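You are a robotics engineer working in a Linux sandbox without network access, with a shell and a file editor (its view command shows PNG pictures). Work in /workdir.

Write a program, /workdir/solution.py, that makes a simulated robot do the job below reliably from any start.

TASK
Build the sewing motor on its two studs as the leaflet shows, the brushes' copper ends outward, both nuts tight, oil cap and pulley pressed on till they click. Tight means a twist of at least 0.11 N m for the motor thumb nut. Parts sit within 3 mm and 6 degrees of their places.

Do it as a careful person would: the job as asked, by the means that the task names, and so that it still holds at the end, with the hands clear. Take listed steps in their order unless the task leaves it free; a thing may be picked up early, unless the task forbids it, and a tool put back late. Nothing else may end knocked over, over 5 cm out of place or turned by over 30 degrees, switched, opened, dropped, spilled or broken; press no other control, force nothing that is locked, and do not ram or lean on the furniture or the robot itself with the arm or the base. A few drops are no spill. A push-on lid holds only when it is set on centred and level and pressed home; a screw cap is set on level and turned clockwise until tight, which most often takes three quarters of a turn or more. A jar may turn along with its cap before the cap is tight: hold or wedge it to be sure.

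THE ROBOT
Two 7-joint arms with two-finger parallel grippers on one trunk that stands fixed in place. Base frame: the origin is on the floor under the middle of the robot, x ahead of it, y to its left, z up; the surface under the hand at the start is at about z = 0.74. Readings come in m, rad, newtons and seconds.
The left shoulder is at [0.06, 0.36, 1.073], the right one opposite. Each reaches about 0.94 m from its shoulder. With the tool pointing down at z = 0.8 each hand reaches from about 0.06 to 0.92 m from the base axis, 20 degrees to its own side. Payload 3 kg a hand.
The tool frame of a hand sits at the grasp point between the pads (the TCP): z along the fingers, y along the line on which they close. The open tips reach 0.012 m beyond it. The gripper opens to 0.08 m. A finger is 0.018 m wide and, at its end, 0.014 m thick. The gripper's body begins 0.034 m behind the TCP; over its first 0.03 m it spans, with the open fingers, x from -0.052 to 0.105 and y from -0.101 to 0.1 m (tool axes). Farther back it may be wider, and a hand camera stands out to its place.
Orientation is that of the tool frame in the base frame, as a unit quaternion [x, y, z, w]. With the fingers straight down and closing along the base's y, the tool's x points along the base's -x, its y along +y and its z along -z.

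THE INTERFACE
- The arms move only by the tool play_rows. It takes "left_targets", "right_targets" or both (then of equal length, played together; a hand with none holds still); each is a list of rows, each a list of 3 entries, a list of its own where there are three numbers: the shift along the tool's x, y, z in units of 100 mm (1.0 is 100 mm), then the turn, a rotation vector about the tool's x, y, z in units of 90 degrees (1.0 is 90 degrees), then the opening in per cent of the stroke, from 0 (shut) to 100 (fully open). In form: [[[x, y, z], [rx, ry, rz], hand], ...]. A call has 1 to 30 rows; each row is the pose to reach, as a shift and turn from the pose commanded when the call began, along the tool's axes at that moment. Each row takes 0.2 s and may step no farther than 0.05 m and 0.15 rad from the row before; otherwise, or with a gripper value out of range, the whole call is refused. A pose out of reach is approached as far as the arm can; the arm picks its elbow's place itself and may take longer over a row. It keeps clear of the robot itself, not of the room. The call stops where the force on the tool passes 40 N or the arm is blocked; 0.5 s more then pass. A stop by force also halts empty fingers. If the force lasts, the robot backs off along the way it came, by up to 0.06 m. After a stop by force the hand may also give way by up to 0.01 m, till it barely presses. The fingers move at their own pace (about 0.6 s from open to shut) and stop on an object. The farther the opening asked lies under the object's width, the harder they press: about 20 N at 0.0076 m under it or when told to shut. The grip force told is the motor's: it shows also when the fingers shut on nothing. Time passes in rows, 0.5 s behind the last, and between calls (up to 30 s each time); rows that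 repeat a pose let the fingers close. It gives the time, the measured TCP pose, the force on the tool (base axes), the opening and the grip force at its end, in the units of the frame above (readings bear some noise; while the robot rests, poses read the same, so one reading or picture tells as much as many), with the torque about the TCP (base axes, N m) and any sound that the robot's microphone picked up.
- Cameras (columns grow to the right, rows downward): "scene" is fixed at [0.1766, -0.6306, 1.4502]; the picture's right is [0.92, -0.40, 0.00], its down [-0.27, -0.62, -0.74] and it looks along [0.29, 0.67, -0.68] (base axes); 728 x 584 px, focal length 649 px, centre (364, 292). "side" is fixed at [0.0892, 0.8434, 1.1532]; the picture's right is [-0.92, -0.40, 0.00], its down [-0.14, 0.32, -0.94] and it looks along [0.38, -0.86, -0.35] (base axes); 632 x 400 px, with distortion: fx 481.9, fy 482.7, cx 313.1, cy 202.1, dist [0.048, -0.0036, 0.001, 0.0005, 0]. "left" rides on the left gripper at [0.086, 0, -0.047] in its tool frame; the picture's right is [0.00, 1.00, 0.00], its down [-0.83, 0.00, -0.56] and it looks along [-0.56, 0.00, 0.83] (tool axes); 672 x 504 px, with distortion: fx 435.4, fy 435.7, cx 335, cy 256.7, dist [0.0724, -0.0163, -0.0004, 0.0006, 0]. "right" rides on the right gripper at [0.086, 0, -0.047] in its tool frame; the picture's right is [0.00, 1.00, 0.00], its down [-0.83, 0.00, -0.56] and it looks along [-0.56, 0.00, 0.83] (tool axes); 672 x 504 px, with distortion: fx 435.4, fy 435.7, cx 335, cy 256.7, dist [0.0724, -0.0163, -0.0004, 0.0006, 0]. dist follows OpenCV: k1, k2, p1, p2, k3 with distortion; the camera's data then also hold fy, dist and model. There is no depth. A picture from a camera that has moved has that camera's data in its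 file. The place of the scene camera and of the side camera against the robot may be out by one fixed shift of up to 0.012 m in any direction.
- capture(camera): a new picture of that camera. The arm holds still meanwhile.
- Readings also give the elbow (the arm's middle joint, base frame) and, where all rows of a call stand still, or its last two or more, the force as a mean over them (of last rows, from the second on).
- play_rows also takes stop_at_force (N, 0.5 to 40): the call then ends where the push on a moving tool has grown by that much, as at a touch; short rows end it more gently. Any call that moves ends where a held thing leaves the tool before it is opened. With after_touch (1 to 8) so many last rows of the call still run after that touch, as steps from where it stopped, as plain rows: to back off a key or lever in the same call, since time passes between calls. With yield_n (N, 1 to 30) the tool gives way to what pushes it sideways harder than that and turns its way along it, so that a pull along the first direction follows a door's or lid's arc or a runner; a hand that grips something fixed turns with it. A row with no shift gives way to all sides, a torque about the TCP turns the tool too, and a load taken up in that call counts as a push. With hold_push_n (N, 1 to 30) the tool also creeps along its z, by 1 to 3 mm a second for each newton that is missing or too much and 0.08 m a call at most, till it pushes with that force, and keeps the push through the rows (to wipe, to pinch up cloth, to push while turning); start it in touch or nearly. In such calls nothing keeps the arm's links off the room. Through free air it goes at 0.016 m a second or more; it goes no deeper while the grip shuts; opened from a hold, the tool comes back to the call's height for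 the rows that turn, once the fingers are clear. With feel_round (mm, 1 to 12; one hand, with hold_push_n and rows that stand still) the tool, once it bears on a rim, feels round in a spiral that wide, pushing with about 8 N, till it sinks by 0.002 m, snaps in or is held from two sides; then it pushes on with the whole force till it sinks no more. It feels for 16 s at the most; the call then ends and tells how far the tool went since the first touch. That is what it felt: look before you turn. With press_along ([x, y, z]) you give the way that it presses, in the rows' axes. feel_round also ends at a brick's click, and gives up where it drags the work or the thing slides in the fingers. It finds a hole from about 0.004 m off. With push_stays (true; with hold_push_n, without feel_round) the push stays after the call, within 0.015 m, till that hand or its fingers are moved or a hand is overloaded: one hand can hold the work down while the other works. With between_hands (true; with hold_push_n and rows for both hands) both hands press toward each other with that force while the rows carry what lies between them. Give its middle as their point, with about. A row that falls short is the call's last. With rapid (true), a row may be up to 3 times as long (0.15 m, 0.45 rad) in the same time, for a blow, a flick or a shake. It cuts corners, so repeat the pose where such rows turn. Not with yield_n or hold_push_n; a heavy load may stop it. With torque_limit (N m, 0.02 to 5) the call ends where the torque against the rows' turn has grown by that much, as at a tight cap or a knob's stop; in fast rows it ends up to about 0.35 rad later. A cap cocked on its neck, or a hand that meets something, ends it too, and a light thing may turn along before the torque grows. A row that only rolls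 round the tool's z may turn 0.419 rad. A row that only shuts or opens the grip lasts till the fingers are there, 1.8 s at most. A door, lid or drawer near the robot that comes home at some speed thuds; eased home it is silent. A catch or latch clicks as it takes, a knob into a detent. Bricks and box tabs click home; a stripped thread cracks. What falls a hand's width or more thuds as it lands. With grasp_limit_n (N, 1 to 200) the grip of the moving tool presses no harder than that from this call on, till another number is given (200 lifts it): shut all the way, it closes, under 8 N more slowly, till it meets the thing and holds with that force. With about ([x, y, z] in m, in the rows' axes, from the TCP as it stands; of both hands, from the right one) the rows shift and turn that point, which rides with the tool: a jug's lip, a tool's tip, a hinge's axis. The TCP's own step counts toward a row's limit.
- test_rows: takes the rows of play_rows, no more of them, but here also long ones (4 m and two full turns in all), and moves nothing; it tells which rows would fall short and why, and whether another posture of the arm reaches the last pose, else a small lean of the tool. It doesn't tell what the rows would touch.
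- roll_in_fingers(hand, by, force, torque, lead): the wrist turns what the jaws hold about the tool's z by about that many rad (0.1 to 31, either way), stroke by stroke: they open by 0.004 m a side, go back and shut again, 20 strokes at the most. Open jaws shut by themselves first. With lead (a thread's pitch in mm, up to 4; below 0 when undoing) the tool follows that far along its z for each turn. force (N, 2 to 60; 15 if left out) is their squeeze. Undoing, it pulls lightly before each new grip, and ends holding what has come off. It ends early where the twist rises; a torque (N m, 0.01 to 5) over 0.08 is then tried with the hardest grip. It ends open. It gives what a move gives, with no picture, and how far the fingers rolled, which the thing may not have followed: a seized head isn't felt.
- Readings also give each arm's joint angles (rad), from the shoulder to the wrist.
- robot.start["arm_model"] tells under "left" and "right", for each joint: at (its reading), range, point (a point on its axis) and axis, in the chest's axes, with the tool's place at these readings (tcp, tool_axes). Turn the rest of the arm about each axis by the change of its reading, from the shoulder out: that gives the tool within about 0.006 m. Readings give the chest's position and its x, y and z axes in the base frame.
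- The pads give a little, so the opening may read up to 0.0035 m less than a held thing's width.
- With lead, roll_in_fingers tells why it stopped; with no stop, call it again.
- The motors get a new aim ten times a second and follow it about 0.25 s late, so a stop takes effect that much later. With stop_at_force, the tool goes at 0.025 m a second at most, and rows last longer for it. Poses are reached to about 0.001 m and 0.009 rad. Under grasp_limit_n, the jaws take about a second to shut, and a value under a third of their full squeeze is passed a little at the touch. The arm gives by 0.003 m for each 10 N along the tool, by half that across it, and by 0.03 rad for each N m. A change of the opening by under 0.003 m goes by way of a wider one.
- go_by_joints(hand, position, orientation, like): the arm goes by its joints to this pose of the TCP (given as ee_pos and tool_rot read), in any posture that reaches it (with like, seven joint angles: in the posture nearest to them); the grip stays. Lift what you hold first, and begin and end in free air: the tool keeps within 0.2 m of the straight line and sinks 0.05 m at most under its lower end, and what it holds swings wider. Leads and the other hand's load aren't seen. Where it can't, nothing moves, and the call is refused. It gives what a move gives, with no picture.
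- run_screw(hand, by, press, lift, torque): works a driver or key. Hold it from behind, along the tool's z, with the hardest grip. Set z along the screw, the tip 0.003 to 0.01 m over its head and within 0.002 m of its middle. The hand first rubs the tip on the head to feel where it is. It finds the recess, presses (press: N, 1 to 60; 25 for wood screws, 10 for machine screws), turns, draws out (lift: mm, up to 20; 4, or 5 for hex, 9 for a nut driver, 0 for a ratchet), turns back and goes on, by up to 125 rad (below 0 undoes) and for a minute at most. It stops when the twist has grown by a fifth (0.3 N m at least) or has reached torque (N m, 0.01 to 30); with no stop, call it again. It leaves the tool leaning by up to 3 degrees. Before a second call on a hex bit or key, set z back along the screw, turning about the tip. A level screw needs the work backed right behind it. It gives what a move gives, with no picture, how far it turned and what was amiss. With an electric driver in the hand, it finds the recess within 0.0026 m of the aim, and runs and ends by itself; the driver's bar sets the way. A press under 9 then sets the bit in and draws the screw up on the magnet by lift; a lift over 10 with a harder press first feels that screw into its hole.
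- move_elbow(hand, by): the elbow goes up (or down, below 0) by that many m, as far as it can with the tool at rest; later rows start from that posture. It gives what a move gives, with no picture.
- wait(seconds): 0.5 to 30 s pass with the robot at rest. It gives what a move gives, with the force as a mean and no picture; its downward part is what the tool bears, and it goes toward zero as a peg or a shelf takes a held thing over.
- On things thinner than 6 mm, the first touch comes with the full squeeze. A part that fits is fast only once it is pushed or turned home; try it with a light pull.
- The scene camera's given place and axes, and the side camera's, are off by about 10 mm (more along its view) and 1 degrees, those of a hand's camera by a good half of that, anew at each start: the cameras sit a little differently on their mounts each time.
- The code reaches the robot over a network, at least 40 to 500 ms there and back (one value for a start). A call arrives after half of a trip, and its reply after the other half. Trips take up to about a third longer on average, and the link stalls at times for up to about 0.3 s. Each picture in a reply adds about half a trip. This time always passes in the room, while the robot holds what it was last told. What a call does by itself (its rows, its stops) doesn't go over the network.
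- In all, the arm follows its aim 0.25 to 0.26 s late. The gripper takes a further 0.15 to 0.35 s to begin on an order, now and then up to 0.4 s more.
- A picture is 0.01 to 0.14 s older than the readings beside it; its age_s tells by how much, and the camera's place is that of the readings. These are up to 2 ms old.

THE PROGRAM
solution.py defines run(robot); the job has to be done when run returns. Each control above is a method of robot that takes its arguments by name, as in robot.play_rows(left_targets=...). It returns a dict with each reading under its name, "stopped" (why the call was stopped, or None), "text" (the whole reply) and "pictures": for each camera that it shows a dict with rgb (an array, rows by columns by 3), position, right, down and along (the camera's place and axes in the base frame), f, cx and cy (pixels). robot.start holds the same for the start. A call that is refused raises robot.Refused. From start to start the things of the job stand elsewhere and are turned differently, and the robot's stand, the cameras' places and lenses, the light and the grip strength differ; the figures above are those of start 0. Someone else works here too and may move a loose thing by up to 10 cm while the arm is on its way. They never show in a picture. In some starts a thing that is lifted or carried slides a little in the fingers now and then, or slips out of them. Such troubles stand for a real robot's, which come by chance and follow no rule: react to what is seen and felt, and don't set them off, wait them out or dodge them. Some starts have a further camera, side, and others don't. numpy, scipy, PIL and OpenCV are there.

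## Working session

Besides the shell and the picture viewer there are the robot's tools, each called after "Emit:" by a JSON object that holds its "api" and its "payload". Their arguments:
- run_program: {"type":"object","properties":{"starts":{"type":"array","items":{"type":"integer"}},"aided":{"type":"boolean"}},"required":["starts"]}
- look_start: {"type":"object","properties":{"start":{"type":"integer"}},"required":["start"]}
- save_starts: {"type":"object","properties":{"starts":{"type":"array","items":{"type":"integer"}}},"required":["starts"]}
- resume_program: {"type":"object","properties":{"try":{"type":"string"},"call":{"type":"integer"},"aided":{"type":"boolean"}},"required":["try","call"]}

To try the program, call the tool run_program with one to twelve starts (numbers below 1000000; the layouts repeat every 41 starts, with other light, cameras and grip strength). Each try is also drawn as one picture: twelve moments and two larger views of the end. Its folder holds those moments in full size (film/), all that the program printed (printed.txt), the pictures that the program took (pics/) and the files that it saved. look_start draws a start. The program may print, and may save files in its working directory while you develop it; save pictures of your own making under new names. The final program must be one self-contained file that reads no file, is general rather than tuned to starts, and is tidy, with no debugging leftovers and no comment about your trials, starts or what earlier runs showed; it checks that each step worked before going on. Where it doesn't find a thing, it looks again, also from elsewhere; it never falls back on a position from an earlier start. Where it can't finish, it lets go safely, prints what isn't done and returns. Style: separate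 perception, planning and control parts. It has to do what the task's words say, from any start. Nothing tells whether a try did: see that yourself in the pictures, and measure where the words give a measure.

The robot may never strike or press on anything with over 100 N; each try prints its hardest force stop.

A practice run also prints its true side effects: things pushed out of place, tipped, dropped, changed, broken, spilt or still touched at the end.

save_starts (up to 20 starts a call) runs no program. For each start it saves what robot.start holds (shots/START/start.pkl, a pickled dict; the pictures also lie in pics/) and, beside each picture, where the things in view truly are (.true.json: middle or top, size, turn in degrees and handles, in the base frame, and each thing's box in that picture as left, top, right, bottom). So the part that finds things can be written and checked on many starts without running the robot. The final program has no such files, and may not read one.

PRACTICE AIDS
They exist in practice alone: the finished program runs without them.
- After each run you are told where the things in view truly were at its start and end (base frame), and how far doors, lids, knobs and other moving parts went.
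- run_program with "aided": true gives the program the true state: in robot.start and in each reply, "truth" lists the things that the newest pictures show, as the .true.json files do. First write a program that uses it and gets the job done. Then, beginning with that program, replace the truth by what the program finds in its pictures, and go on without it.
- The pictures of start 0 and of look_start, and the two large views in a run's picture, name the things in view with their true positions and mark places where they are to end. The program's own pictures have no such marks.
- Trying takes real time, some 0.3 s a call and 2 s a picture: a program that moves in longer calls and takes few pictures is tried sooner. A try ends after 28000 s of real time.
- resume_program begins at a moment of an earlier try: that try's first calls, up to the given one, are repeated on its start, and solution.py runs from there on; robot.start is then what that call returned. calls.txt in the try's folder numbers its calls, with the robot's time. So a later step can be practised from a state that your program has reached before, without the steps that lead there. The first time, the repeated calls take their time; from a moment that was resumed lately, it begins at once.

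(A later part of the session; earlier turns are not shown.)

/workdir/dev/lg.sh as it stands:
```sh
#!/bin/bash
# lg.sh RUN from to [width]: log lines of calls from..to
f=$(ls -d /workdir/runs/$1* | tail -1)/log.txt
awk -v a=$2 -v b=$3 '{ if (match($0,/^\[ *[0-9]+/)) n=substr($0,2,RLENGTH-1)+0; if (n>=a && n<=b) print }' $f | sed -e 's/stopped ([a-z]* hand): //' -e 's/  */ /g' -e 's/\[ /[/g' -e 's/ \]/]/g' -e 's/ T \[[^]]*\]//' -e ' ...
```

Emit:
{"api": "run_program", "payload": {"starts": [199,200,201,202,203,126,128,155,167,168,183,184], "aided": true}}

```text
start 199: the program ran to its end; ended at 2050 s after 1035 calls; force stops 0; side effects: mo wick on the floor; picture: runs/036_start199/film.png
truly, at the start (base frame, m): lower end shield middle [0.34, 0.017, 0.825], turned 99.0 degrees; bearing bush middle [0.442, 0.225, 0.759], turned 93.0 degrees; felt oil wick middle [0.38, 0.176, 0.761], turned -90.0 degrees; bearing bush middle [0.447, 0.043, 0.759], turned -157.0 degrees; felt oil wick middle [0.38, -0.196, 0.761], turned -90.0 degrees; brush plate middle [0.559, -0.003, 0.76], turned -87.0 degrees; carbon brush middle [0.588, 0.088, 0.758], turned -110.0 degrees; carbon brush middle [0.339, 0.127, 0.758], turned 136.0 degrees; field stack middle [0.513, 0.175, 0.776], turned 173.0 degrees; armature middle [0.532, -0.073, 0.769], turned -170.0 degrees; cooling fan middle [0.46, -0.135, 0.762], turned -90.0 degrees; thrust washer middle [0.46, -0.205, 0.763], turned -90.0 degrees; upper end shield middle [0.341, -0.373, 0.764], turned 90.0 degrees; stud sleeve middle [0.38, -0.26, 0.761], turned -90.0 degrees; stud sleeve middle [0.38, -0.32, 0.761], turned -90.0 degrees; oil cap middle [0.526, -0.372, 0.757], turned -28.0 degrees
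truly, at the end (base frame, m): lower end shield middle [0.339, 0.018, 0.825], turned 99.0 degrees; bearing bush middle [0.441, 0.226, 0.759], turned 93.0 degrees; felt oil wick middle [0.532, 0.082, 0.755], turned -1.0 degrees; bearing bush middle [0.474, 0.046, 0.759], turned -139.0 degrees; brush plate middle [0.532, -0.258, 0.76], turned -90.0 degrees; carbon brush middle [0.587, 0.088, 0.758], turned -110.0 degrees; carbon brush middle [0.352, 0.137, 0.76], turned 162.0 degrees; field stack middle [0.372, -0.154, 0.781], turned 81.0 degrees; armature middle [0.514, 0.245, 0.815], turned 52.0 degrees; cooling fan middle [0.366, -0.013, 0.792], turned -130.0 degrees; thrust washer middle [0.472, -0.217, 0.754], turned 159.0 degrees; upper end shield middle [0.548, 0.339, 0.764], turned 120.0 degrees; stud sleeve middle [0.511, -0.06, 0.757], turned -134.0 degrees; stud sleeve middle [0.531, 0.001, 0.757], turned 58.0 degrees; oil cap middle [0.524, -0.372, 0.757], turned -29.0 degrees; motor thumb nut middle [0.532, -0.159, 0.759], turned 168.0 degrees

start 200: the program ran to its end; ended at 2035 s after 1268 calls; force stops 0; side effects: none; picture: runs/036_start200/film.png
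truly, at the start (base frame, m): lower end shield middle [0.435, 0.077, 0.825], turned 45.0 degrees; bearing bush middle [0.251, 0.318, 0.747], turned 14.0 degrees; felt oil wick middle [0.33, 0.276, 0.761], turned -90.0 degrees; bearing bush middle [0.554, 0.081, 0.759], turned 44.0 degrees; felt oil wick middle [0.33, -0.096, 0.761], turned -90.0 degrees; brush plate middle [0.346, 0.42, 0.76], turned -65.0 degrees; carbon brush middle [0.565, 0.144, 0.758], turned -33.0 degrees; carbon brush middle [0.56, 0.172, 0.758], turned -104.0 degrees; field stack middle [0.552, 0.394, 0.776], turned -83.0 degrees; armature middle [0.374, 0.214, 0.769], turned -77.0 degrees; cooling fan middle [0.41, -0.035, 0.762], turned -90.0 degrees; thrust washer middle [0.41, -0.105, 0.763], turned -90.0 degrees; upper end shield middle [0.284, 0.068, 0.764], turned -152.0 degrees; stud sleeve middle [0.33, -0.16, 0.761], turned -90.0 degrees; stud sleeve middle [0.33, -0.22, 0.761], turned -90.0 degrees; oil cap middle [0.336, -0.319, 0.753], turned 0.0 degrees
truly, at the end (base frame, m): lower end shield middle [0.435, 0.077, 0.825], turned 45.0 degrees; bearing bush middle [0.251, 0.318, 0.747], turned 14.0 degrees; felt oil wick middle [0.462, -0.24, 0.755], turned -160.0 degrees; bearing bush middle [0.382, -0.139, 0.759], turned -29.0 degrees; felt oil wick middle [0.33, -0.096, 0.761], turned -90.0 degrees; brush plate middle [0.387, 0.118, 0.773], turned 86.0 degrees; carbon brush middle [0.565, 0.144, 0.758], turned -33.0 degrees; carbon brush middle [0.402, -0.199, 0.758], turned 119.0 degrees; field stack middle [0.522, 0.442, 0.776], turned -90.0 degrees; armature middle [0.373, 0.221, 0.769], turned -77.0 degrees; cooling fan middle [0.439, 0.074, 0.794], turned -55.0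 degrees; thrust washer middle [0.482, -0.098, 0.754], turned -76.0 degrees; upper end shield middle [0.523, -0.173, 0.764], turned 178.0 degrees; stud sleeve middle [0.321, -0.039, 0.757], turned -105.0 degrees; stud sleeve middle [0.482, 0.262, 0.757], turned -53.0 degrees; oil cap middle [0.385, -0.253, 0.757], turned -143.0 degrees

start 201: the program ran to its end; ended at 1645 s after 847 calls; force stops 0; side effects: none; picture: runs/036_start201/film.png
truly, at the start (base frame, m): lower end shield middle [0.279, 0.117, 0.825], turned 83.0 degrees; bearing bush middle [0.367, 0.394, 0.759], turned -93.0 degrees; felt oil wick middle [0.33, 0.326, 0.761], turned -90.0 degrees; bearing bush middle [0.236, 0.321, 0.747], turned -1.0 degrees; felt oil wick middle [0.33, -0.046, 0.761], turned -90.0 degrees; brush plate middle [0.407, 0.332, 0.76], turned -13.0 degrees; carbon brush middle [0.248, 0.35, 0.746], turned -40.0 degrees; carbon brush middle [0.515, 0.373, 0.758], turned 177.0 degrees; field stack middle [0.524, 0.119, 0.776], turned -100.0 degrees; armature middle [0.396, 0.505, 0.769], turned 9.0 degrees; cooling fan middle [0.41, 0.015, 0.762], turned -90.0 degrees; thrust washer middle [0.41, -0.055, 0.763], turned -90.0 degrees; upper end shield middle [0.515, -0.036, 0.764], turned 31.0 degrees; stud sleeve middle [0.33, -0.11, 0.761], turned -90.0 degrees; stud sleeve middle [0.33, -0.17, 0.761], turned -90.0 degrees; oil cap middle [0.578, -0.212, 0.757], turned -42.0 degrees
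truly, at the end (base frame, m): lower end shield middle [0.279, 0.117, 0.825], turned 82.0 degrees; bearing bush middle [0.367, 0.394, 0.759], turned -93.0 degrees; felt oil wick middle [0.299, 0.188, 0.755], turned -41.0 degrees; bearing bush middle [0.236, 0.321, 0.747], turned -1.0 degrees; felt oil wick middle [0.287, 0.111, 0.787], turned -75.0 degrees; brush plate middle [0.407, 0.332, 0.76], turned -13.0 degrees; carbon brush middle [0.249, 0.35, 0.746], turned -70.0 degrees; carbon brush middle [0.263, 0.116, 0.79], turned 82.0 degrees; field stack middle [0.524, 0.119, 0.776], turned -100.0 degrees; armature middle [0.465, 0.395, 0.815], turned 126.0 degrees; cooling fan middle [0.411, 0.015, 0.762], turned -92.0 degrees; upper end shield middle [0.421, -0.169, 0.764], turned -90.0 degrees; stud sleeve middle [0.33, -0.11, 0.761], turned -90.0 degrees; stud sleeve middle [0.461, 0.191, 0.757], turned -121.0 degrees; oil cap middle [0.578, -0.212, 0.757], turned -42.0 degrees; motor thumb nut middle [0.437, 0.113, 0.759], turned -158.0 degrees

start 202: the program ran to its end; ended at 1978 s after 1221 calls; force stops 0; side effects: none; picture: runs/036_start202/film.png
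truly, at the start (base frame, m): lower end shield middle [0.441, 0.062, 0.825], turned 119.0 degrees; bearing bush middle [0.61, -0.009, 0.759], turned -73.0 degrees; felt oil wick middle [0.48, 0.226, 0.761], turned -90.0 degrees; bearing bush middle [0.607, -0.152, 0.759], turned -37.0 degrees; felt oil wick middle [0.48, -0.146, 0.761], turned -90.0 degrees; brush plate middle [0.574, 0.201, 0.76], turned 125.0 degrees; carbon brush middle [0.682, 0.367, 0.758], turned 116.0 degrees; carbon brush middle [0.402, 0.365, 0.746], turned -139.0 degrees; field stack middle [0.503, 0.35, 0.776], turned -17.0 degrees; armature middle [0.616, 0.392, 0.769], turned 109.0 degrees; cooling fan middle [0.56, -0.085, 0.762], turned -90.0 degrees; thrust washer middle [0.56, -0.155, 0.763], turned -90.0 degrees; upper end shield middle [0.638, 0.1, 0.764], turned 108.0 degrees; stud sleeve middle [0.48, -0.21, 0.761], turned -90.0 degrees; stud sleeve middle [0.48, -0.27, 0.761], turned -90.0 degrees; oil cap middle [0.424, -0.235, 0.757], turned -80.0 degrees
truly, at the end (base frame, m): lower end shield middle [0.441, 0.062, 0.825], turned 119.0 degrees; bearing bush middle [0.612, -0.009, 0.759], turned -79.0 degrees; felt oil wick middle [0.478, 0.208, 0.761], turned -97.0 degrees; bearing bush middle [0.552, 0.392, 0.759], turned 28.0 degrees; felt oil wick middle [0.467, -0.009, 0.755], turned 167.0 degrees; brush plate middle [0.592, 0.213, 0.76], turned 120.0 degrees; carbon brush middle [0.67, 0.391, 0.758], turned -90.0 degrees; carbon brush middle [0.402, 0.365, 0.746], turned -139.0 degrees; field stack middle [0.492, 0.331, 0.776], turned 0.0 degrees; armature middle [0.615, 0.295, 0.815], turned -24.0 degrees; cooling fan middle [0.631, 0.133, 0.756], turned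 -79.0 degrees; thrust washer middle [0.632, 0.071, 0.754], turned -86.0 degrees; upper end shield middle [0.671, -0.089, 0.764], turned 60.0 degrees; stud sleeve middle [0.552, -0.229, 0.757], turned 120.0 degrees; stud sleeve middle [0.512, -0.109, 0.757], turned -129.0 degrees; oil cap middle [0.424, -0.235, 0.757], turned -80.0 degrees

start 203: the program ran to its end; ended at 1980 s after 1173 calls; force stops 1, the hardest at 40 N; side effects: none; picture: runs/036_start203/film.png
truly, at the start (base frame, m): lower end shield middle [0.47, 0.036, 0.825], turned 93.0 degrees; bearing bush middle [0.582, 0.047, 0.759], turned -91.0 degrees; felt oil wick middle [0.38, 0.226, 0.761], turned -90.0 degrees; bearing bush middle [0.376, 0.264, 0.759], turned 166.0 degrees; felt oil wick middle [0.38, -0.146, 0.761], turned -90.0 degrees; brush plate middle [0.312, -0.005, 0.757], turned -94.0 degrees; carbon brush middle [0.476, 0.292, 0.758], turned -142.0 degrees; carbon brush middle [0.314, 0.208, 0.746], turned 5.0 degrees; field stack middle [0.537, 0.147, 0.776], turned -76.0 degrees; armature middle [0.383, 0.063, 0.769], turned 144.0 degrees; cooling fan middle [0.46, -0.085, 0.762], turned -90.0 degrees; thrust washer middle [0.46, -0.155, 0.763], turned -90.0 degrees; upper end shield middle [0.544, -0.289, 0.764], turned -135.0 degrees; stud sleeve middle [0.38, -0.21, 0.761], turned -90.0 degrees; stud sleeve middle [0.38, -0.27, 0.761], turned -90.0 degrees; oil cap middle [0.484, -0.382, 0.745], turned 116.0 degrees
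truly, at the end (base frame, m): lower end shield middle [0.47, 0.036, 0.825], turned 93.0 degrees; bearing bush middle [0.571, -0.13, 0.759], turned -46.0 degrees; felt oil wick middle [0.38, 0.226, 0.761], turned -90.0 degrees; bearing bush middle [0.376, 0.264, 0.759], turned 166.0 degrees; felt oil wick middle [0.469, 0.038, 0.796], turned 175.0 degrees; brush plate middle [0.312, -0.005, 0.757], turned -94.0 degrees; carbon brush middle [0.476, 0.292, 0.758], turned -142.0 degrees; carbon brush middle [0.571, -0.208, 0.758], turned -89.0 degrees; field stack middle [0.559, 0.183, 0.775], turned 20.0 degrees; armature middle [0.514, 0.296, 0.815], turned 99.0 degrees; cooling fan middle [0.471, 0.009, 0.798], turned -55.0 degrees; thrust washer middle [0.451, 0.23, 0.754], turned -56.0 degrees; upper end shield middle [0.544, -0.289, 0.764], turned -135.0 degrees; stud sleeve middle [0.469, -0.032, 0.757], turned -88.0 degrees; stud sleeve middle [0.53, -0.189, 0.757], turned -158.0 degrees; oil cap middle [0.452, -0.228, 0.757], turned 54.0 degrees

start 126: the program ran to its end; ended at 1610 s after 1068 calls; force stops 0; side effects: mo nut is still touched; picture: runs/036_start126/film.png
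truly, at the start (base frame, m): lower end shield middle [0.336, -0.004, 0.825], turned -16.0 degrees; bearing bush middle [0.284, -0.113, 0.759], turned 43.0 degrees; felt oil wick middle [0.33, 0.176, 0.761], turned -90.0 degrees; bearing bush middle [0.471, 0.171, 0.759], turned 29.0 degrees; felt oil wick middle [0.33, -0.196, 0.761], turned -90.0 degrees; brush plate middle [0.445, 0.346, 0.76], turned -95.0 degrees; carbon brush middle [0.243, 0.169, 0.746], turned 103.0 degrees; carbon brush middle [0.543, 0.045, 0.758], turned -9.0 degrees; field stack middle [0.482, -0.026, 0.776], turned 72.0 degrees; armature middle [0.519, 0.31, 0.77], turned -96.0 degrees; cooling fan middle [0.41, -0.135, 0.762], turned -90.0 degrees; thrust washer middle [0.41, -0.205, 0.763], turned -90.0 degrees; upper end shield middle [0.528, -0.14, 0.764], turned 95.0 degrees; stud sleeve middle [0.33, -0.26, 0.761], turned -90.0 degrees; stud sleeve middle [0.33, -0.32, 0.761], turned -90.0 degrees; oil cap middle [0.254, -0.34, 0.751], turned -69.0 degrees
truly, at the end (base frame, m): lower end shield middle [0.337, -0.004, 0.825], turned -16.0 degrees; felt oil wick middle [0.337, -0.005, 0.787], turned -45.0 degrees; brush plate middle [0.337, -0.005, 0.802], turned 164.0 degrees; carbon brush middle [0.332, -0.021, 0.803], turned 164.0 degrees; carbon brush middle [0.342, 0.011, 0.803], turned -16.0 degrees; field stack middle [0.337, -0.005, 0.834], turned -16.0 degrees; armature middle [0.337, -0.004, 0.84], turned -142.0 degrees; cooling fan middle [0.336, -0.004, 0.861], turned -90.0 degrees; upper end shield middle [0.337, -0.005, 0.864], turned -16.0 degrees; stud sleeve middle [0.362, -0.011, 0.882], turned -76.0 degrees; stud sleeve middle [0.312, 0.003, 0.882],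 turned -80.0 degrees; oil cap middle [0.337, -0.005, 0.882], turned -98.0 degrees; motor thumb nut middle [0.362, -0.012, 0.894], turned -80.0 degrees; motor thumb nut middle [0.312, 0.003, 0.894], turned -178.0 degrees; belt pulley middle [0.493, -0.262, 0.76], turned 73.0 degrees; sewing motor board middle [0.425, -0.01, 0.753], turned -90.0 degrees

start 128: the program ran to its end; ended at 1391 s after 885 calls; force stops 0; side effects: none; picture: runs/036_start128/film.png
truly, at the start (base frame, m): lower end shield middle [0.416, 0.08, 0.825], turned 29.0 degrees; bearing bush middle [0.513, 0.303, 0.759], turned 23.0 degrees; felt oil wick middle [0.33, 0.276, 0.761], turned -90.0 degrees; bearing bush middle [0.454, -0.017, 0.759], turned -23.0 degrees; felt oil wick middle [0.33, -0.096, 0.761], turned -90.0 degrees; brush plate middle [0.259, 0.426, 0.757], turned 23.0 degrees; carbon brush middle [0.506, 0.335, 0.758], turned -57.0 degrees; carbon brush middle [0.362, 0.473, 0.758], turned -46.0 degrees; field stack middle [0.255, 0.162, 0.773], turned 155.0 degrees; armature middle [0.474, 0.442, 0.769], turned 146.0 degrees; cooling fan middle [0.41, -0.035, 0.762], turned -90.0 degrees; thrust washer middle [0.41, -0.105, 0.763], turned -90.0 degrees; upper end shield middle [0.419, -0.196, 0.764], turned -90.0 degrees; stud sleeve middle [0.33, -0.16, 0.761], turned -90.0 degrees; stud sleeve middle [0.33, -0.22, 0.761], turned -90.0 degrees; oil cap middle [0.365, -0.305, 0.757], turned 106.0 degrees
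truly, at the end (base frame, m): lower end shield middle [0.417, 0.081, 0.825], turned 28.0 degrees; felt oil wick middle [0.417, 0.081, 0.787], turned -88.0 degrees; brush plate middle [0.418, 0.081, 0.802], turned 28.0 degrees; carbon brush middle [0.426, 0.067, 0.803], turned -152.0 degrees; field stack middle [0.418, 0.081, 0.834], turned 28.0 degrees; armature middle [0.417, 0.081, 0.84], turned 102.0 degrees; cooling fan middle [0.417, 0.081, 0.861], turned -93.0 degrees; upper end shield middle [0.418, 0.081, 0.864], turned -152.0 degrees; stud sleeve middle [0.394, 0.069, 0.882], turned -65.0 degrees; stud sleeve middle [0.441, 0.093, 0.882], turned -49.0 degrees; oil cap middle [0.418, 0.081, 0.882], turned -93.0 degrees; motor thumb nut middle [0.237, -0.046, 0.747], turned 32.0 degrees; motor thumb nut middle [0.441, 0.093, 0.894], turned 180.0 degrees; belt pulley middle [0.296, 0.033, 0.76], turned -40.0 degrees; folded blue shorts middle [0.37, -0.622, 0.763], turned -90.0 degrees; folded blue shorts middle [0.356, -0.63, 0.747], turned -91.0 degrees
[ 881 1390] Not done: the first nut doesn't resist with the twist that makes it tight; the second nut isn't fitted; the pulley isn't fitted

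start 155: the program ran to its end; ended at 1712 s after 901 calls; force stops 1, the hardest at 40 N; side effects: none; picture: runs/036_start155/film.png
truly, at the start (base frame, m): lower end shield middle [0.553, 0.057, 0.825], turned 9.0 degrees; bearing bush middle [0.4, 0.246, 0.747], turned 114.0 degrees; felt oil wick middle [0.48, 0.276, 0.761], turned -90.0 degrees; bearing bush middle [0.709, 0.18, 0.759], turned 47.0 degrees; felt oil wick middle [0.48, -0.096, 0.761], turned -90.0 degrees; brush plate middle [0.555, 0.439, 0.76], turned 86.0 degrees; carbon brush middle [0.391, 0.32, 0.746], turned -55.0 degrees; carbon brush middle [0.607, 0.386, 0.758], turned -159.0 degrees; field stack middle [0.469, 0.361, 0.776], turned -147.0 degrees; armature middle [0.448, 0.114, 0.769], turned 141.0 degrees; cooling fan middle [0.56, -0.035, 0.762], turned -90.0 degrees; thrust washer middle [0.56, -0.105, 0.763], turned -90.0 degrees; upper end shield middle [0.679, -0.025, 0.764], turned 108.0 degrees; stud sleeve middle [0.48, -0.16, 0.761], turned -90.0 degrees; stud sleeve middle [0.48, -0.22, 0.761], turned -90.0 degrees; oil cap middle [0.502, -0.268, 0.757], turned 57.0 degrees
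truly, at the end (base frame, m): lower end shield middle [0.554, 0.059, 0.825], turned 11.0 degrees; felt oil wick middle [0.554, 0.06, 0.787], turned -125.0 degrees; brush plate middle [0.554, 0.06, 0.802], turned 11.0 degrees; carbon brush middle [0.55, 0.077, 0.803], turned 11.0 degrees; carbon brush middle [0.556, 0.044, 0.803], turned -169.0 degrees; field stack middle [0.554, 0.06, 0.834], turned -169.0 degrees; armature middle [0.555, 0.06, 0.84], turned -67.0 degrees; cooling fan middle [0.554, 0.06, 0.861], turned -35.0 degrees; upper end shield middle [0.554, 0.06, 0.864], turned 11.0 degrees; stud sleeve middle [0.58, 0.064, 0.882], turned -63.0 degrees; stud sleeve middle [0.528, 0.054, 0.882], turned -63.0 degrees; oil cap middle [0.554, 0.06, 0.882], turned 82.0 degrees; motor thumb nut middle [0.611, -0.159, 0.759], turned 3.0 degrees; motor thumb nut middle [0.58, 0.064, 0.894], turned -141.0 degrees; belt pulley middle [0.396, -0.201, 0.748], turned 122.0 degrees; folded blue shorts middle [0.52, -0.622, 0.763], turned -90.0 degrees
[ 897 1710] Not done: the second nut isn't fitted; the pulley isn't fitted

start 167: the program ran to its end; ended at 1393 s after 852 calls; force stops 0; side effects: mo armature is still touched; mo nut is still touched; picture: runs/036_start167/film.png
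truly, at the start (base frame, m): lower end shield middle [0.336, -0.004, 0.825], turned -16.0 degrees; bearing bush middle [0.284, -0.113, 0.759], turned 43.0 degrees; felt oil wick middle [0.33, 0.176, 0.761], turned -90.0 degrees; bearing bush middle [0.471, 0.171, 0.759], turned 29.0 degrees; felt oil wick middle [0.33, -0.196, 0.761], turned -90.0 degrees; brush plate middle [0.445, 0.346, 0.76], turned -95.0 degrees; carbon brush middle [0.243, 0.169, 0.746], turned 103.0 degrees; carbon brush middle [0.543, 0.045, 0.758], turned -9.0 degrees; field stack middle [0.482, -0.026, 0.776], turned 72.0 degrees; armature middle [0.519, 0.31, 0.77], turned -96.0 degrees; cooling fan middle [0.41, -0.135, 0.762], turned -90.0 degrees; thrust washer middle [0.41, -0.205, 0.763], turned -90.0 degrees; upper end shield middle [0.528, -0.14, 0.764], turned 95.0 degrees; stud sleeve middle [0.33, -0.26, 0.761], turned -90.0 degrees; stud sleeve middle [0.33, -0.32, 0.761], turned -90.0 degrees; oil cap middle [0.254, -0.34, 0.751], turned -69.0 degrees
truly, at the end (base frame, m): lower end shield middle [0.347, -0.004, 0.825], turned 1.0 degrees; felt oil wick middle [0.347, -0.003, 0.787], turned -56.0 degrees; brush plate middle [0.347, -0.005, 0.802], turned -179.0 degrees; carbon brush middle [0.346, 0.012, 0.803], turned 0.0 degrees; field stack middle [0.347, -0.004, 0.834], turned -179.0 degrees; armature middle [0.346, -0.004, 0.84], turned -136.0 degrees; cooling fan middle [0.346, -0.004, 0.862], turned -82.0 degrees; upper end shield middle [0.347, -0.004, 0.864], turned -179.0 degrees; stud sleeve middle [0.373, -0.003, 0.882], turned -52.0 degrees; stud sleeve middle [0.32, -0.004, 0.882], turned -58.0 degrees; oil cap middle [0.346, -0.005, 0.882], turned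 -52.0 degrees; motor thumb nut middle [0.373, -0.004, 0.894], turned -8.0 degrees; motor thumb nut middle [0.32, -0.004, 0.894], turned 60.0 degrees; belt pulley middle [0.492, -0.262, 0.76], turned 73.0 degrees; sewing motor board middle [0.424, -0.01, 0.753], turned -90.0 degrees; folded red t-shirt middle [0.365, 0.7, 0.771], turned -89.0 degrees

start 168: the program ran to its end; ended at 929 s after 598 calls; force stops 0; side effects: none; picture: runs/036_start168/film.png
truly, at the start (base frame, m): lower end shield middle [0.479, 0.072, 0.825], turned -36.0 degrees; bearing bush middle [0.338, 0.501, 0.748], turned 180.0 degrees; felt oil wick middle [0.33, 0.276, 0.761], turned -90.0 degrees; bearing bush middle [0.237, 0.274, 0.747], turned -26.0 degrees; felt oil wick middle [0.33, -0.096, 0.761], turned -90.0 degrees; brush plate middle [0.482, -0.08, 0.76], turned -82.0 degrees; carbon brush middle [0.291, 0.136, 0.758], turned -111.0 degrees; carbon brush middle [0.464, 0.425, 0.758], turned 72.0 degrees; field stack middle [0.401, 0.216, 0.776], turned 129.0 degrees; armature middle [0.413, 0.405, 0.769], turned -34.0 degrees; cooling fan middle [0.41, -0.035, 0.762], turned -90.0 degrees; thrust washer middle [0.41, -0.105, 0.763], turned -90.0 degrees; upper end shield middle [0.595, -0.232, 0.76], turned 126.0 degrees; stud sleeve middle [0.33, -0.16, 0.761], turned -90.0 degrees; stud sleeve middle [0.33, -0.22, 0.761], turned -90.0 degrees; oil cap middle [0.369, 0.037, 0.757], turned 139.0 degrees
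truly, at the end (base frame, m): lower end shield middle [0.479, 0.072, 0.825], turned -36.0 degrees; bearing bush middle [0.338, 0.501, 0.748], turned 180.0 degrees; felt oil wick middle [0.33, 0.276, 0.761], turned -90.0 degrees; brush plate middle [0.479, 0.072, 0.802], turned -36.0 degrees; field stack middle [0.479, 0.072, 0.834], turned 144.0 degrees; armature middle [0.48, 0.071, 0.84], turned 127.0 degrees; cooling fan middle [0.48, 0.071, 0.861], turned -65.0 degrees; upper end shield middle [0.479, 0.072, 0.864], turned 144.0 degrees; stud sleeve middle [0.33, -0.16, 0.761], turned -90.0 degrees; stud sleeve middle [0.33, -0.22, 0.761], turned -90.0 degrees; oil cap middle [0.369, 0.037, 0.757], turned 139.0 degrees; motor thumb nut middle [0.241, -0.173, 0.747], turned 123.0 degrees; motor thumb nut middle [0.527, -0.24, 0.759], turned -70.0 degrees; belt pulley middle [0.344, -0.345, 0.748], turned 46.0 degrees; folded blue shorts middle [0.37, -0.622, 0.763], turned -90.0 degrees; folded blue shorts middle [0.356, -0.631, 0.747], turned -91.0 degrees
[ 594  929] Not done: the upper bush isn't fitted; the upper wick isn't fitted; the oil cap isn't fitted; the first sleeve isn't fitted; the second sl

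start 183: the program ran to its end; ended at 1413 s after 946 calls; force stops 1, the hardest at 40 N; side effects: none; picture: runs/036_start183/film.png
truly, at the start (base frame, m): lower end shield middle [0.387, 0.068, 0.825], turned 70.0 degrees; bearing bush middle [0.289, -0.053, 0.759], turned -101.0 degrees; felt oil wick middle [0.33, 0.226, 0.761], turned -90.0 degrees; bearing bush middle [0.531, 0.141, 0.759], turned -101.0 degrees; felt oil wick middle [0.33, -0.146, 0.761], turned -90.0 degrees; brush plate middle [0.441, 0.232, 0.76], turned -100.0 degrees; carbon brush middle [0.382, 0.179, 0.758], turned -158.0 degrees; carbon brush middle [0.249, 0.161, 0.743], turned 46.0 degrees; field stack middle [0.49, 0.389, 0.776], turned -7.0 degrees; armature middle [0.352, 0.375, 0.769], turned 63.0 degrees; cooling fan middle [0.41, -0.085, 0.762], turned -90.0 degrees; thrust washer middle [0.41, -0.155, 0.763], turned -90.0 degrees; upper end shield middle [0.578, -0.275, 0.764], turned -136.0 degrees; stud sleeve middle [0.33, -0.21, 0.761], turned -90.0 degrees; stud sleeve middle [0.33, -0.27, 0.761], turned -90.0 degrees; oil cap middle [0.468, -0.157, 0.757], turned 75.0 degrees
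truly, at the end (base frame, m): lower end shield middle [0.387, 0.068, 0.825], turned 70.0 degrees; brush plate middle [0.387, 0.068, 0.802], turned -110.0 degrees; carbon brush middle [0.371, 0.074, 0.803], turned 70.0 degrees; field stack middle [0.387, 0.068, 0.834], turned -110.0 degrees; upper end shield middle [0.387, 0.068, 0.864], turned -110.0 degrees; stud sleeve middle [0.396, 0.092, 0.882], turned -51.0 degrees; stud sleeve middle [0.378, 0.043, 0.882], turned -91.0 degrees; oil cap middle [0.387, 0.068, 0.882], turned 100.0 degrees; motor thumb nut middle [0.397, 0.093, 0.894], turned 141.0 degrees; motor thumb nut middle [0.378, 0.043, 0.894], turned 104.0 degrees; belt pulley middle [0.387, 0.067, 0.897], turned 138.0 degrees; folded blue shorts middle [0.37, -0.672, 0.763], turned -90.0 degrees; folded red t-shirt middle [0.365, 0.75, 0.771], turned -89.0 degrees; folded blue shorts middle [0.356, -0.68, 0.747], turned -91.0 degrees
[ 942 1412] The motor is built.

start 184: the program ran to its end; ended at 912 s after 498 calls; force stops 0; side effects: none; picture: runs/036_start184/film.png
truly, at the start (base frame, m): lower end shield middle [0.386, 0.072, 0.825], turned 63.0 degrees; bearing bush middle [0.287, 0.01, 0.759], turned -170.0 degrees; felt oil wick middle [0.33, 0.226, 0.761], turned -90.0 degrees; bearing bush middle [0.526, -0.274, 0.759], turned -2.0 degrees; felt oil wick middle [0.33, -0.146, 0.761], turned -90.0 degrees; brush plate middle [0.272, 0.359, 0.76], turned -178.0 degrees; carbon brush middle [0.344, 0.323, 0.758], turned -104.0 degrees; carbon brush middle [0.568, 0.247, 0.758], turned -34.0 degrees; field stack middle [0.499, 0.154, 0.776], turned 2.0 degrees; armature middle [0.538, 0.3, 0.769],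 turned -147.0 degrees; cooling fan middle [0.41, -0.085, 0.762], turned -90.0 degrees; thrust washer middle [0.41, -0.155, 0.763], turned -90.0 degrees; upper end shield middle [0.513, 0.051, 0.764], turned -40.0 degrees; stud sleeve middle [0.33, -0.21, 0.761], turned -90.0 degrees; stud sleeve middle [0.33, -0.27, 0.761], turned -90.0 degrees; oil cap middle [0.353, -0.351, 0.757], turned 170.0 degrees
truly, at the end (base frame, m): lower end shield middle [0.386, 0.072, 0.825], turned 63.0 degrees; bearing bush middle [0.287, 0.01, 0.759], turned -170.0 degrees; felt oil wick middle [0.386, 0.072, 0.787], turned -102.0 degrees; bearing bush middle [0.386, 0.072, 0.784], turned -72.0 degrees; felt oil wick middle [0.33, -0.146, 0.761], turned -90.0 degrees; brush plate middle [0.386, 0.073, 0.802], turned -117.0 degrees; carbon brush middle [0.371, 0.08, 0.803], turned 64.0 degrees; carbon brush middle [0.568, 0.247, 0.758], turned -34.0 degrees; field stack middle [0.482, -0.229, 0.776], turned -58.0 degrees; armature middle [0.464, 0.295, 0.815], turned -51.0 degrees; cooling fan middle [0.41, -0.085, 0.762], turned -90.0 degrees; thrust washer middle [0.41, -0.155, 0.763], turned -90.0 degrees; upper end shield middle [0.522, -0.109, 0.764], turned -41.0 degrees; stud sleeve middle [0.33, -0.21, 0.761], turned -90.0 degrees; stud sleeve middle [0.33, -0.27, 0.761], turned -90.0 degrees; oil cap middle [0.353, -0.351, 0.757], turned 170.0 degrees
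[ 494  911] Not done: the second brush isn't fitted; the field stack isn't fitted; the armature isn't fitted; the fan isn't fitted; the thrust washer
```

```bash
cd /workdir; cat > dev/tr.sh <<'E'
#!/bin/bash
# tr.sh RUNPREFIX : the troubles of each try
for d in /workdir/runs/$1*; do echo "#### $(basename $d) $(grep -h 'END real' $d/log.txt)"; grep -E '^\[ *[0-9]+ +[0-9]+\] [a-zA-Z]' $d/log.txt | grep -v "END real" | sed -e 's/  */ /g' -e 's/\[ /[/' | cut -c1-${2:-130}; done
E
chmod +x dev/tr.sh; for s in 126 167 128 155 168 183 184; do dev/tr.sh 036_start$s; done
```

```text
#### 036_start126 [1066 1610] END real 3703 cpu 182
[123 183] lower bush: the lower bush can't be lined up
[147 218] lower bush: the left arm didn't get there (out of reach)
[308 440] the left arm didn't get there (out of reach)
[311 447] the left arm didn't get there (out of reach)
[582 805] armature: the right arm didn't get there (out of reach)
[1065 1610] REAL TIME OUT
[1066 1610] REAL TIME OUT
[1066 1610] Traceback (most recent call last):
#### 036_start167 [ 850 1392] END real 3706 cpu 153
[849 1392] REAL TIME OUT
[850 1392] REAL TIME OUT
[850 1392] Traceback (most recent call last):
#### 036_start128 [ 881 1390] END real 2953 cpu 162
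[198 307] REFUSED go_by_joints it found no way there; nothing moved {'position': array([0.36, 0.47, 0.86]), 'like': array([-2.32, 
[200 308] REFUSED go_by_joints it found no way there; nothing moved {'position': array([0.36, 0.47, 0.86]), 'like': array([-2.32, 
[202 310] REFUSED go_by_joints it found no way there; nothing moved {'position': array([0.36, 0.47, 0.86]), 'like': array([-2.32, 
[203 311] first brush: the left arm didn't get there (out of reach)
[880 1384] second nut: it isn't to be found
[881 1390] Not done: the first nut doesn't resist with the twist that makes it tight; the second nut isn't fitted; the pulley isn'
#### 036_start155 [ 897 1710] END real 3181 cpu 206
[850 1587] second nut: no way to take the thumb nut
[887 1674] second nut: no way to take the thumb nut
[896 1700] second nut: it isn't to be found
[897 1710] Not done: the second nut isn't fitted; the pulley isn't fitted
#### 036_start168 [ 594  929] END real 1762 cpu 169
[463 691] upper bush: no way to take the bearing bush
[499 761] upper bush: no way to take the bearing bush
[534 829] upper bush: no way to take the bearing bush
[593 923] upper bush: it isn't to be found
[594 929] Not done: the upper bush isn't fitted; the upper wick isn't fitted; the oil cap isn't fitted; the first sleeve isn't fit
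#### 036_start183 [ 942 1412] END real 3234 cpu 160
[76 136] lower bush: the lower bush has slid in the fingers
[177 267] first brush: the fingers didn't get round the carbon brush
[192 294] first brush: the fingers didn't get round the carbon brush
[193 295] no clear way for the left arm
[320 468] second brush: the carbon brush slipped out
[405 579] REFUSED go_by_joints it found no way there; nothing moved {'position': array([0.47, 0.29, 0.9 ]), 'like': array([ 0.56, 
[493 688] thrust washer: the thrust washer has slid in the fingers
[694 933] second sleeve: the second sleeve has slid in the fingers
[808 1158] REFUSED go_by_joints it found no way there; nothing moved {'position': array([ 0.29, -0.33, 0.82]), 'like': array([ 1.2
[810 1161] REFUSED go_by_joints it found no way there; nothing moved {'position': array([ 0.29, -0.33, 0.82]), 'like': array([ 1.2
[812 1162] REFUSED go_by_joints it found no way there; nothing moved {'position': array([ 0.29, -0.33, 0.82]), 'like': array([ 1.2
[942 1412] The motor is built.
#### 036_start184 [ 494  911] END real 1671 cpu 236
[305 510] REFUSED go_by_joints it found no way there; nothing moved {'position': array([0.47, 0.3 , 0.9 ]), 'like': array([-0.14, 
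[353 585] second brush: no way to take the carbon brush
[362 616] second brush: no way to take the carbon brush
[371 671] second brush: no way to take the carbon brush
[493 903] second brush: it isn't to be found
[494 911] Not done: the second brush isn't fitted; the field stack isn't fitted; the armature isn't fitted; the fan isn't fitted; 
```

```bash
cd /workdir; dev/lg.sh 036_start126 58 150 190; echo; dev/lg.sh 036_start126 300 315; dev/lg.sh 036_start126 570 585
```

```text
[64 86] found motor base at [336. -4. 73.1] tilt 0 yaw 164 m0.00 truth-[-0. 0. -0.1] tilt0
[64 86] found field stack at [482.2 -25.9 23.8] tilt 0 yaw 73 m0.68 truth-[-0.2 -0.1 0.2] tilt0
[64 86] found armature at [519.3 310.7 16.9] tilt 90 yaw 173 m0.44 truth-[-0.3 -0.7 1.1] tilt88
[64 86] found upper shield at [528. -139.9 12.3] tilt 0 yaw 95 m0.63 truth-[0. -0.1 -0.3] tilt0
[64 86] found brush plate at [444.9 346. 8.] tilt 0 yaw 85 m0.71 truth-[0.1 -0. 0.] tilt0
[64 86] found bearing bush at [471.3 171.1 7.] tilt 0 yaw 0 m0.65 truth-[-0.3 -0.1 -0.] tilt0
[64 86] found bearing bush at [284.1 -113. 7.] tilt 0 yaw 1 m0.64 truth-[-0.1 -0. -0.] tilt0
[64 86] found thumb nut at [390. -394. 7.] tilt 0 yaw 0 m0.62 
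[64 86] found pulley at [493.3 -262.2 7.9] tilt 0 yaw -0 m0.61 
[64 86] found oil cap at [254.4 -340. -1.1] tilt 22 yaw -2 m0.59 truth-[-0.4 -0. 0.1] tilt22
[64 86] found carbon brush at [243.7 169.5 -6.1] tilt 0 yaw 103 m0.59 truth-[-0.7 -0.5 0.1] tilt0
[64 86] found carbon brush at [542.9 44.5 5.9] tilt 0 yaw -9 m0.58 truth-[0.1 0.5 0.1] tilt0
[64 86] found thumb nut at [590.3 -344.3 -5.] tilt 0 yaw 0 m0.58 
[64 86] == lower bush real 332
[64 86] plan right bearing bush lean 0 head 45 c0.7 open+14 
[68 122] resight bearing bush at [471.1 171.2 7.] tilt 0 yaw -0 m0.71 truth-[-0.1 -0.2 -0.] tilt0 moved [-0.2 0.1 0.]
[75 130] gripped w14.4 in hand [0.9 -0.1 20.4] vs [0.9 -0.7 20.6] m0.52 grip 37.8 truth-[0.5 0.3 -0.2] tilt0
[79 135] load m0.66 w14.4 truth-[0. -0. -0.] tilt0
[79 135] miss(tool) [0.3 -0.2] z194.4 pose-aim [0.1 -0. 0.1] base [336.4 -3.9] 163.43 m0.56 F [0.17 0.07 -0.12]
[81 143] pushed True in 1 short 0.1 F [-0.4 0.2 -0.1]
[83 144] load m0.42 w14.4 truth-[-0.3 0.2 -0.3] tilt0
[83 144] miss(tool) [0. 0.6] z58.7 pose-aim [-0.1 -0.7 -0.2] base [336.2 -3.8] 163.83 m0.39 F [0.04 -0.02 -0.41]
[86 146] load m0.38 w14.4 truth-[-0.3 0.2 -0.5] tilt0
[86 146] miss(tool) [0. 0.6] z58.9 pose-aim [-0.2 -1.2 -0.4] base [336.2 -3.8] 163.84 m0.37 F [0.19 0.01 -0.2]
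[89 149] load m0.40 w14.4 truth-[-0.2 0.3 -0.2] tilt0
[89 149] miss(tool) [-0. -0.4] z58.6 pose-aim [0. -0.5 -0.1] base [336.3 -3.9] 163.56 m0.47 F [-0.09 -0.13 -0.2]
[92 152] load m0.40 w14.4 truth-[-0.2 0.3 0.4] tilt0
[92 152] miss(tool) [0.1 0.7] z59.0 pose-aim [-0.3 -1.2 -0.5] base [336.1 -4.] 163.68 m0.40 F [-0.03 0.12 -0.02]
[95 155] load m0.40 w14.4 truth-[0. -0.5 -0.1] tilt0
[95 155] miss(tool) [-0.4 -0.6] z58.5 pose-aim [-0.2 -0.5 0.] base [335.8 -3.8] 164.00 m0.35 F [0.26 -0.01 -0.23]
[98 158] load m0.45 w14.4 truth-[-0.1 -0.4 -0.5] tilt0
[98 158] miss(tool) [0.7 -1.] z58.9 pose-aim [-0.7 0.3 -0.4] base [336. -3.9] 163.84 m0.40 F [0.14 -0.22 -0.06]
[101 161] load m0.39 w14.4 truth-[0.2 0.2 -0.4] tilt0
[101 161] miss(tool) [0.3 -0.4] z58.8 pose-aim [-0.6 0.5 -0.3] base [336.2 -3.9] 163.83 m0.39 F [-0.01 0.12 -0.15]
[104 164] load m0.40 w14.4 truth-[0.3 0.4 -0.4] tilt0
[104 164] miss(tool) [-0.9 -0.2] z58.8 pose-aim [0. 0.7 -0.3] base [335.9 -3.9] 163.87 m0.38 F [-0.06 0.04 -0.07]
[107 167] load m0.39 w14.4 truth-[0.2 -0.6 0.4] tilt0
[107 167] miss(tool) [-0.6 0.7] z59.0 pose-aim [0.6 -0.1 -0.5] base [336. -3.9] 163.71 m0.38 F [-0.47 0.02 -0.07]
[110 170] load m0.36 w14.4 truth-[0.1 0.5 0.3] tilt0
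[110 170] miss(tool) [0.4 0.4] z60.1 pose-aim [0.2 -0.2 -1.6] base [336.2 -4.] 163.87 m0.38 F [-0.1 -0.01 -0.33]
[113 172] load m0.39 w14.4 truth-[-0.4 -0.3 0.1] tilt0
[113 172] miss(tool) [0.8 0.1] z59.3 pose-aim [-0.6 -0.2 -0.8] base [336.2 -4.1] 163.80 m0.39 F [0.21 0.04 -0.28]
[116 176] load m0.36 w14.4 truth-[0.2 0.3 -0.4] tilt0
[116 176] miss(tool) [0.4 0.5] z58.8 pose-aim [-0.9 -0.8 -0.3] base [336. -3.9] 163.85 m0.39 F [0.13 0.02 -0.22]
[119 178] load m0.44 w14.4 truth-[-0.4 -0.1 0.4] tilt0
[119 178] miss(tool) [-0.4 -0.8] z58.0 pose-aim [-0.2 0.2 0.5] base [336.3 -4.] 163.85 m0.38 F [0.12 0.34 -0.15]
[122 181] load m0.41 w14.4 truth-[-0.5 -0.2 -0.1] tilt0
[122 181] miss(tool) [-0.5 -0.7] z58.5 pose-aim [0.2 0.7 0.] base [336.2 -4.] 163.94 m0.37 F [-0.07 0.07 -0.01]
[123 183] lower bush: the lower bush can't be lined up
[124 186] > set_down
[127 189] load m0.69 w14.4 truth-[0.3 -0.1 0.4] tilt0
[127 189] > let_go
[129 193] . z20.4 F [0.3 1.1 0.6] stopped in row 8 (right hand): FORCE; lies on the row's line, as far along as t
[131 195] == lower bush real 512
[131 195] plan left bearing bush lean 0 head 61 c0.5 open+14 
[139 208] resight bearing bush at [284.3 -112.9 7.] tilt 0 yaw 1 m0.70 truth-[-0.3 -0.1 -0.] tilt0 moved [0.2 0. 0.]
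[145 216] gripped w14.4 in hand [1. 0.1 19.8] vs [1. -0.2 20.1] m0.58 grip 39.1 truth-[0.5 0.1 -0.3] tilt0
[147 218] lower bush: the left arm didn't get there (out of reach)
[147 218] > set_down

[307 438] seated oil wick at [335.6 -3.9 39.8] tilt 5 yaw 164 m0.82 truth-[-0.6 -1.1 2.2] tilt7 off [-0.5 -0.2 4.8]
[308 440] the left arm didn't get there (out of reach)
[311 447] the left arm didn't get there (out of reach)
[314 450] seated oil wick at [335.3 -3.7 42.9] tilt 4 yaw 164 m0.73 truth-[-0.3 -1.3 -0.9] tilt7 off [-0.4 -0.3 8.]
[314 450] == brush plate real 880
[314 450] plan left brush plate lean 0 head 85 c0.8 open+14 
[571 790] gripped w5.9 in hand [-79.4 -0.1 47.7] vs [-79.4 0.4 47.8] m0.61 grip 38.0 truth-[0.6 -0.2 0.] tilt90
[572 792] > set_down
[577 798] load m0.60 w5.9 truth-[-0.1 0.2 -1.1] tilt0
[577 798] > let_go
[579 801] . z95.8 F [-0.1 -0.4 0.1] stopped in row 5 (right hand): FORCE; lies on the row's line, as far along as t
[579 801] pushed True in 1 short 1.4 F [-0.1 -0.4 0.1]
[581 804] == armature real 1731
[581 804] plan right armature lean 0 head 165 c0.8 open+14 
[582 805] armature: the right arm didn't get there (out of reach)
[582 805] == armature real 1733
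[582 805] plan left armature lean 0 head -15 c0.5 open+14 
```

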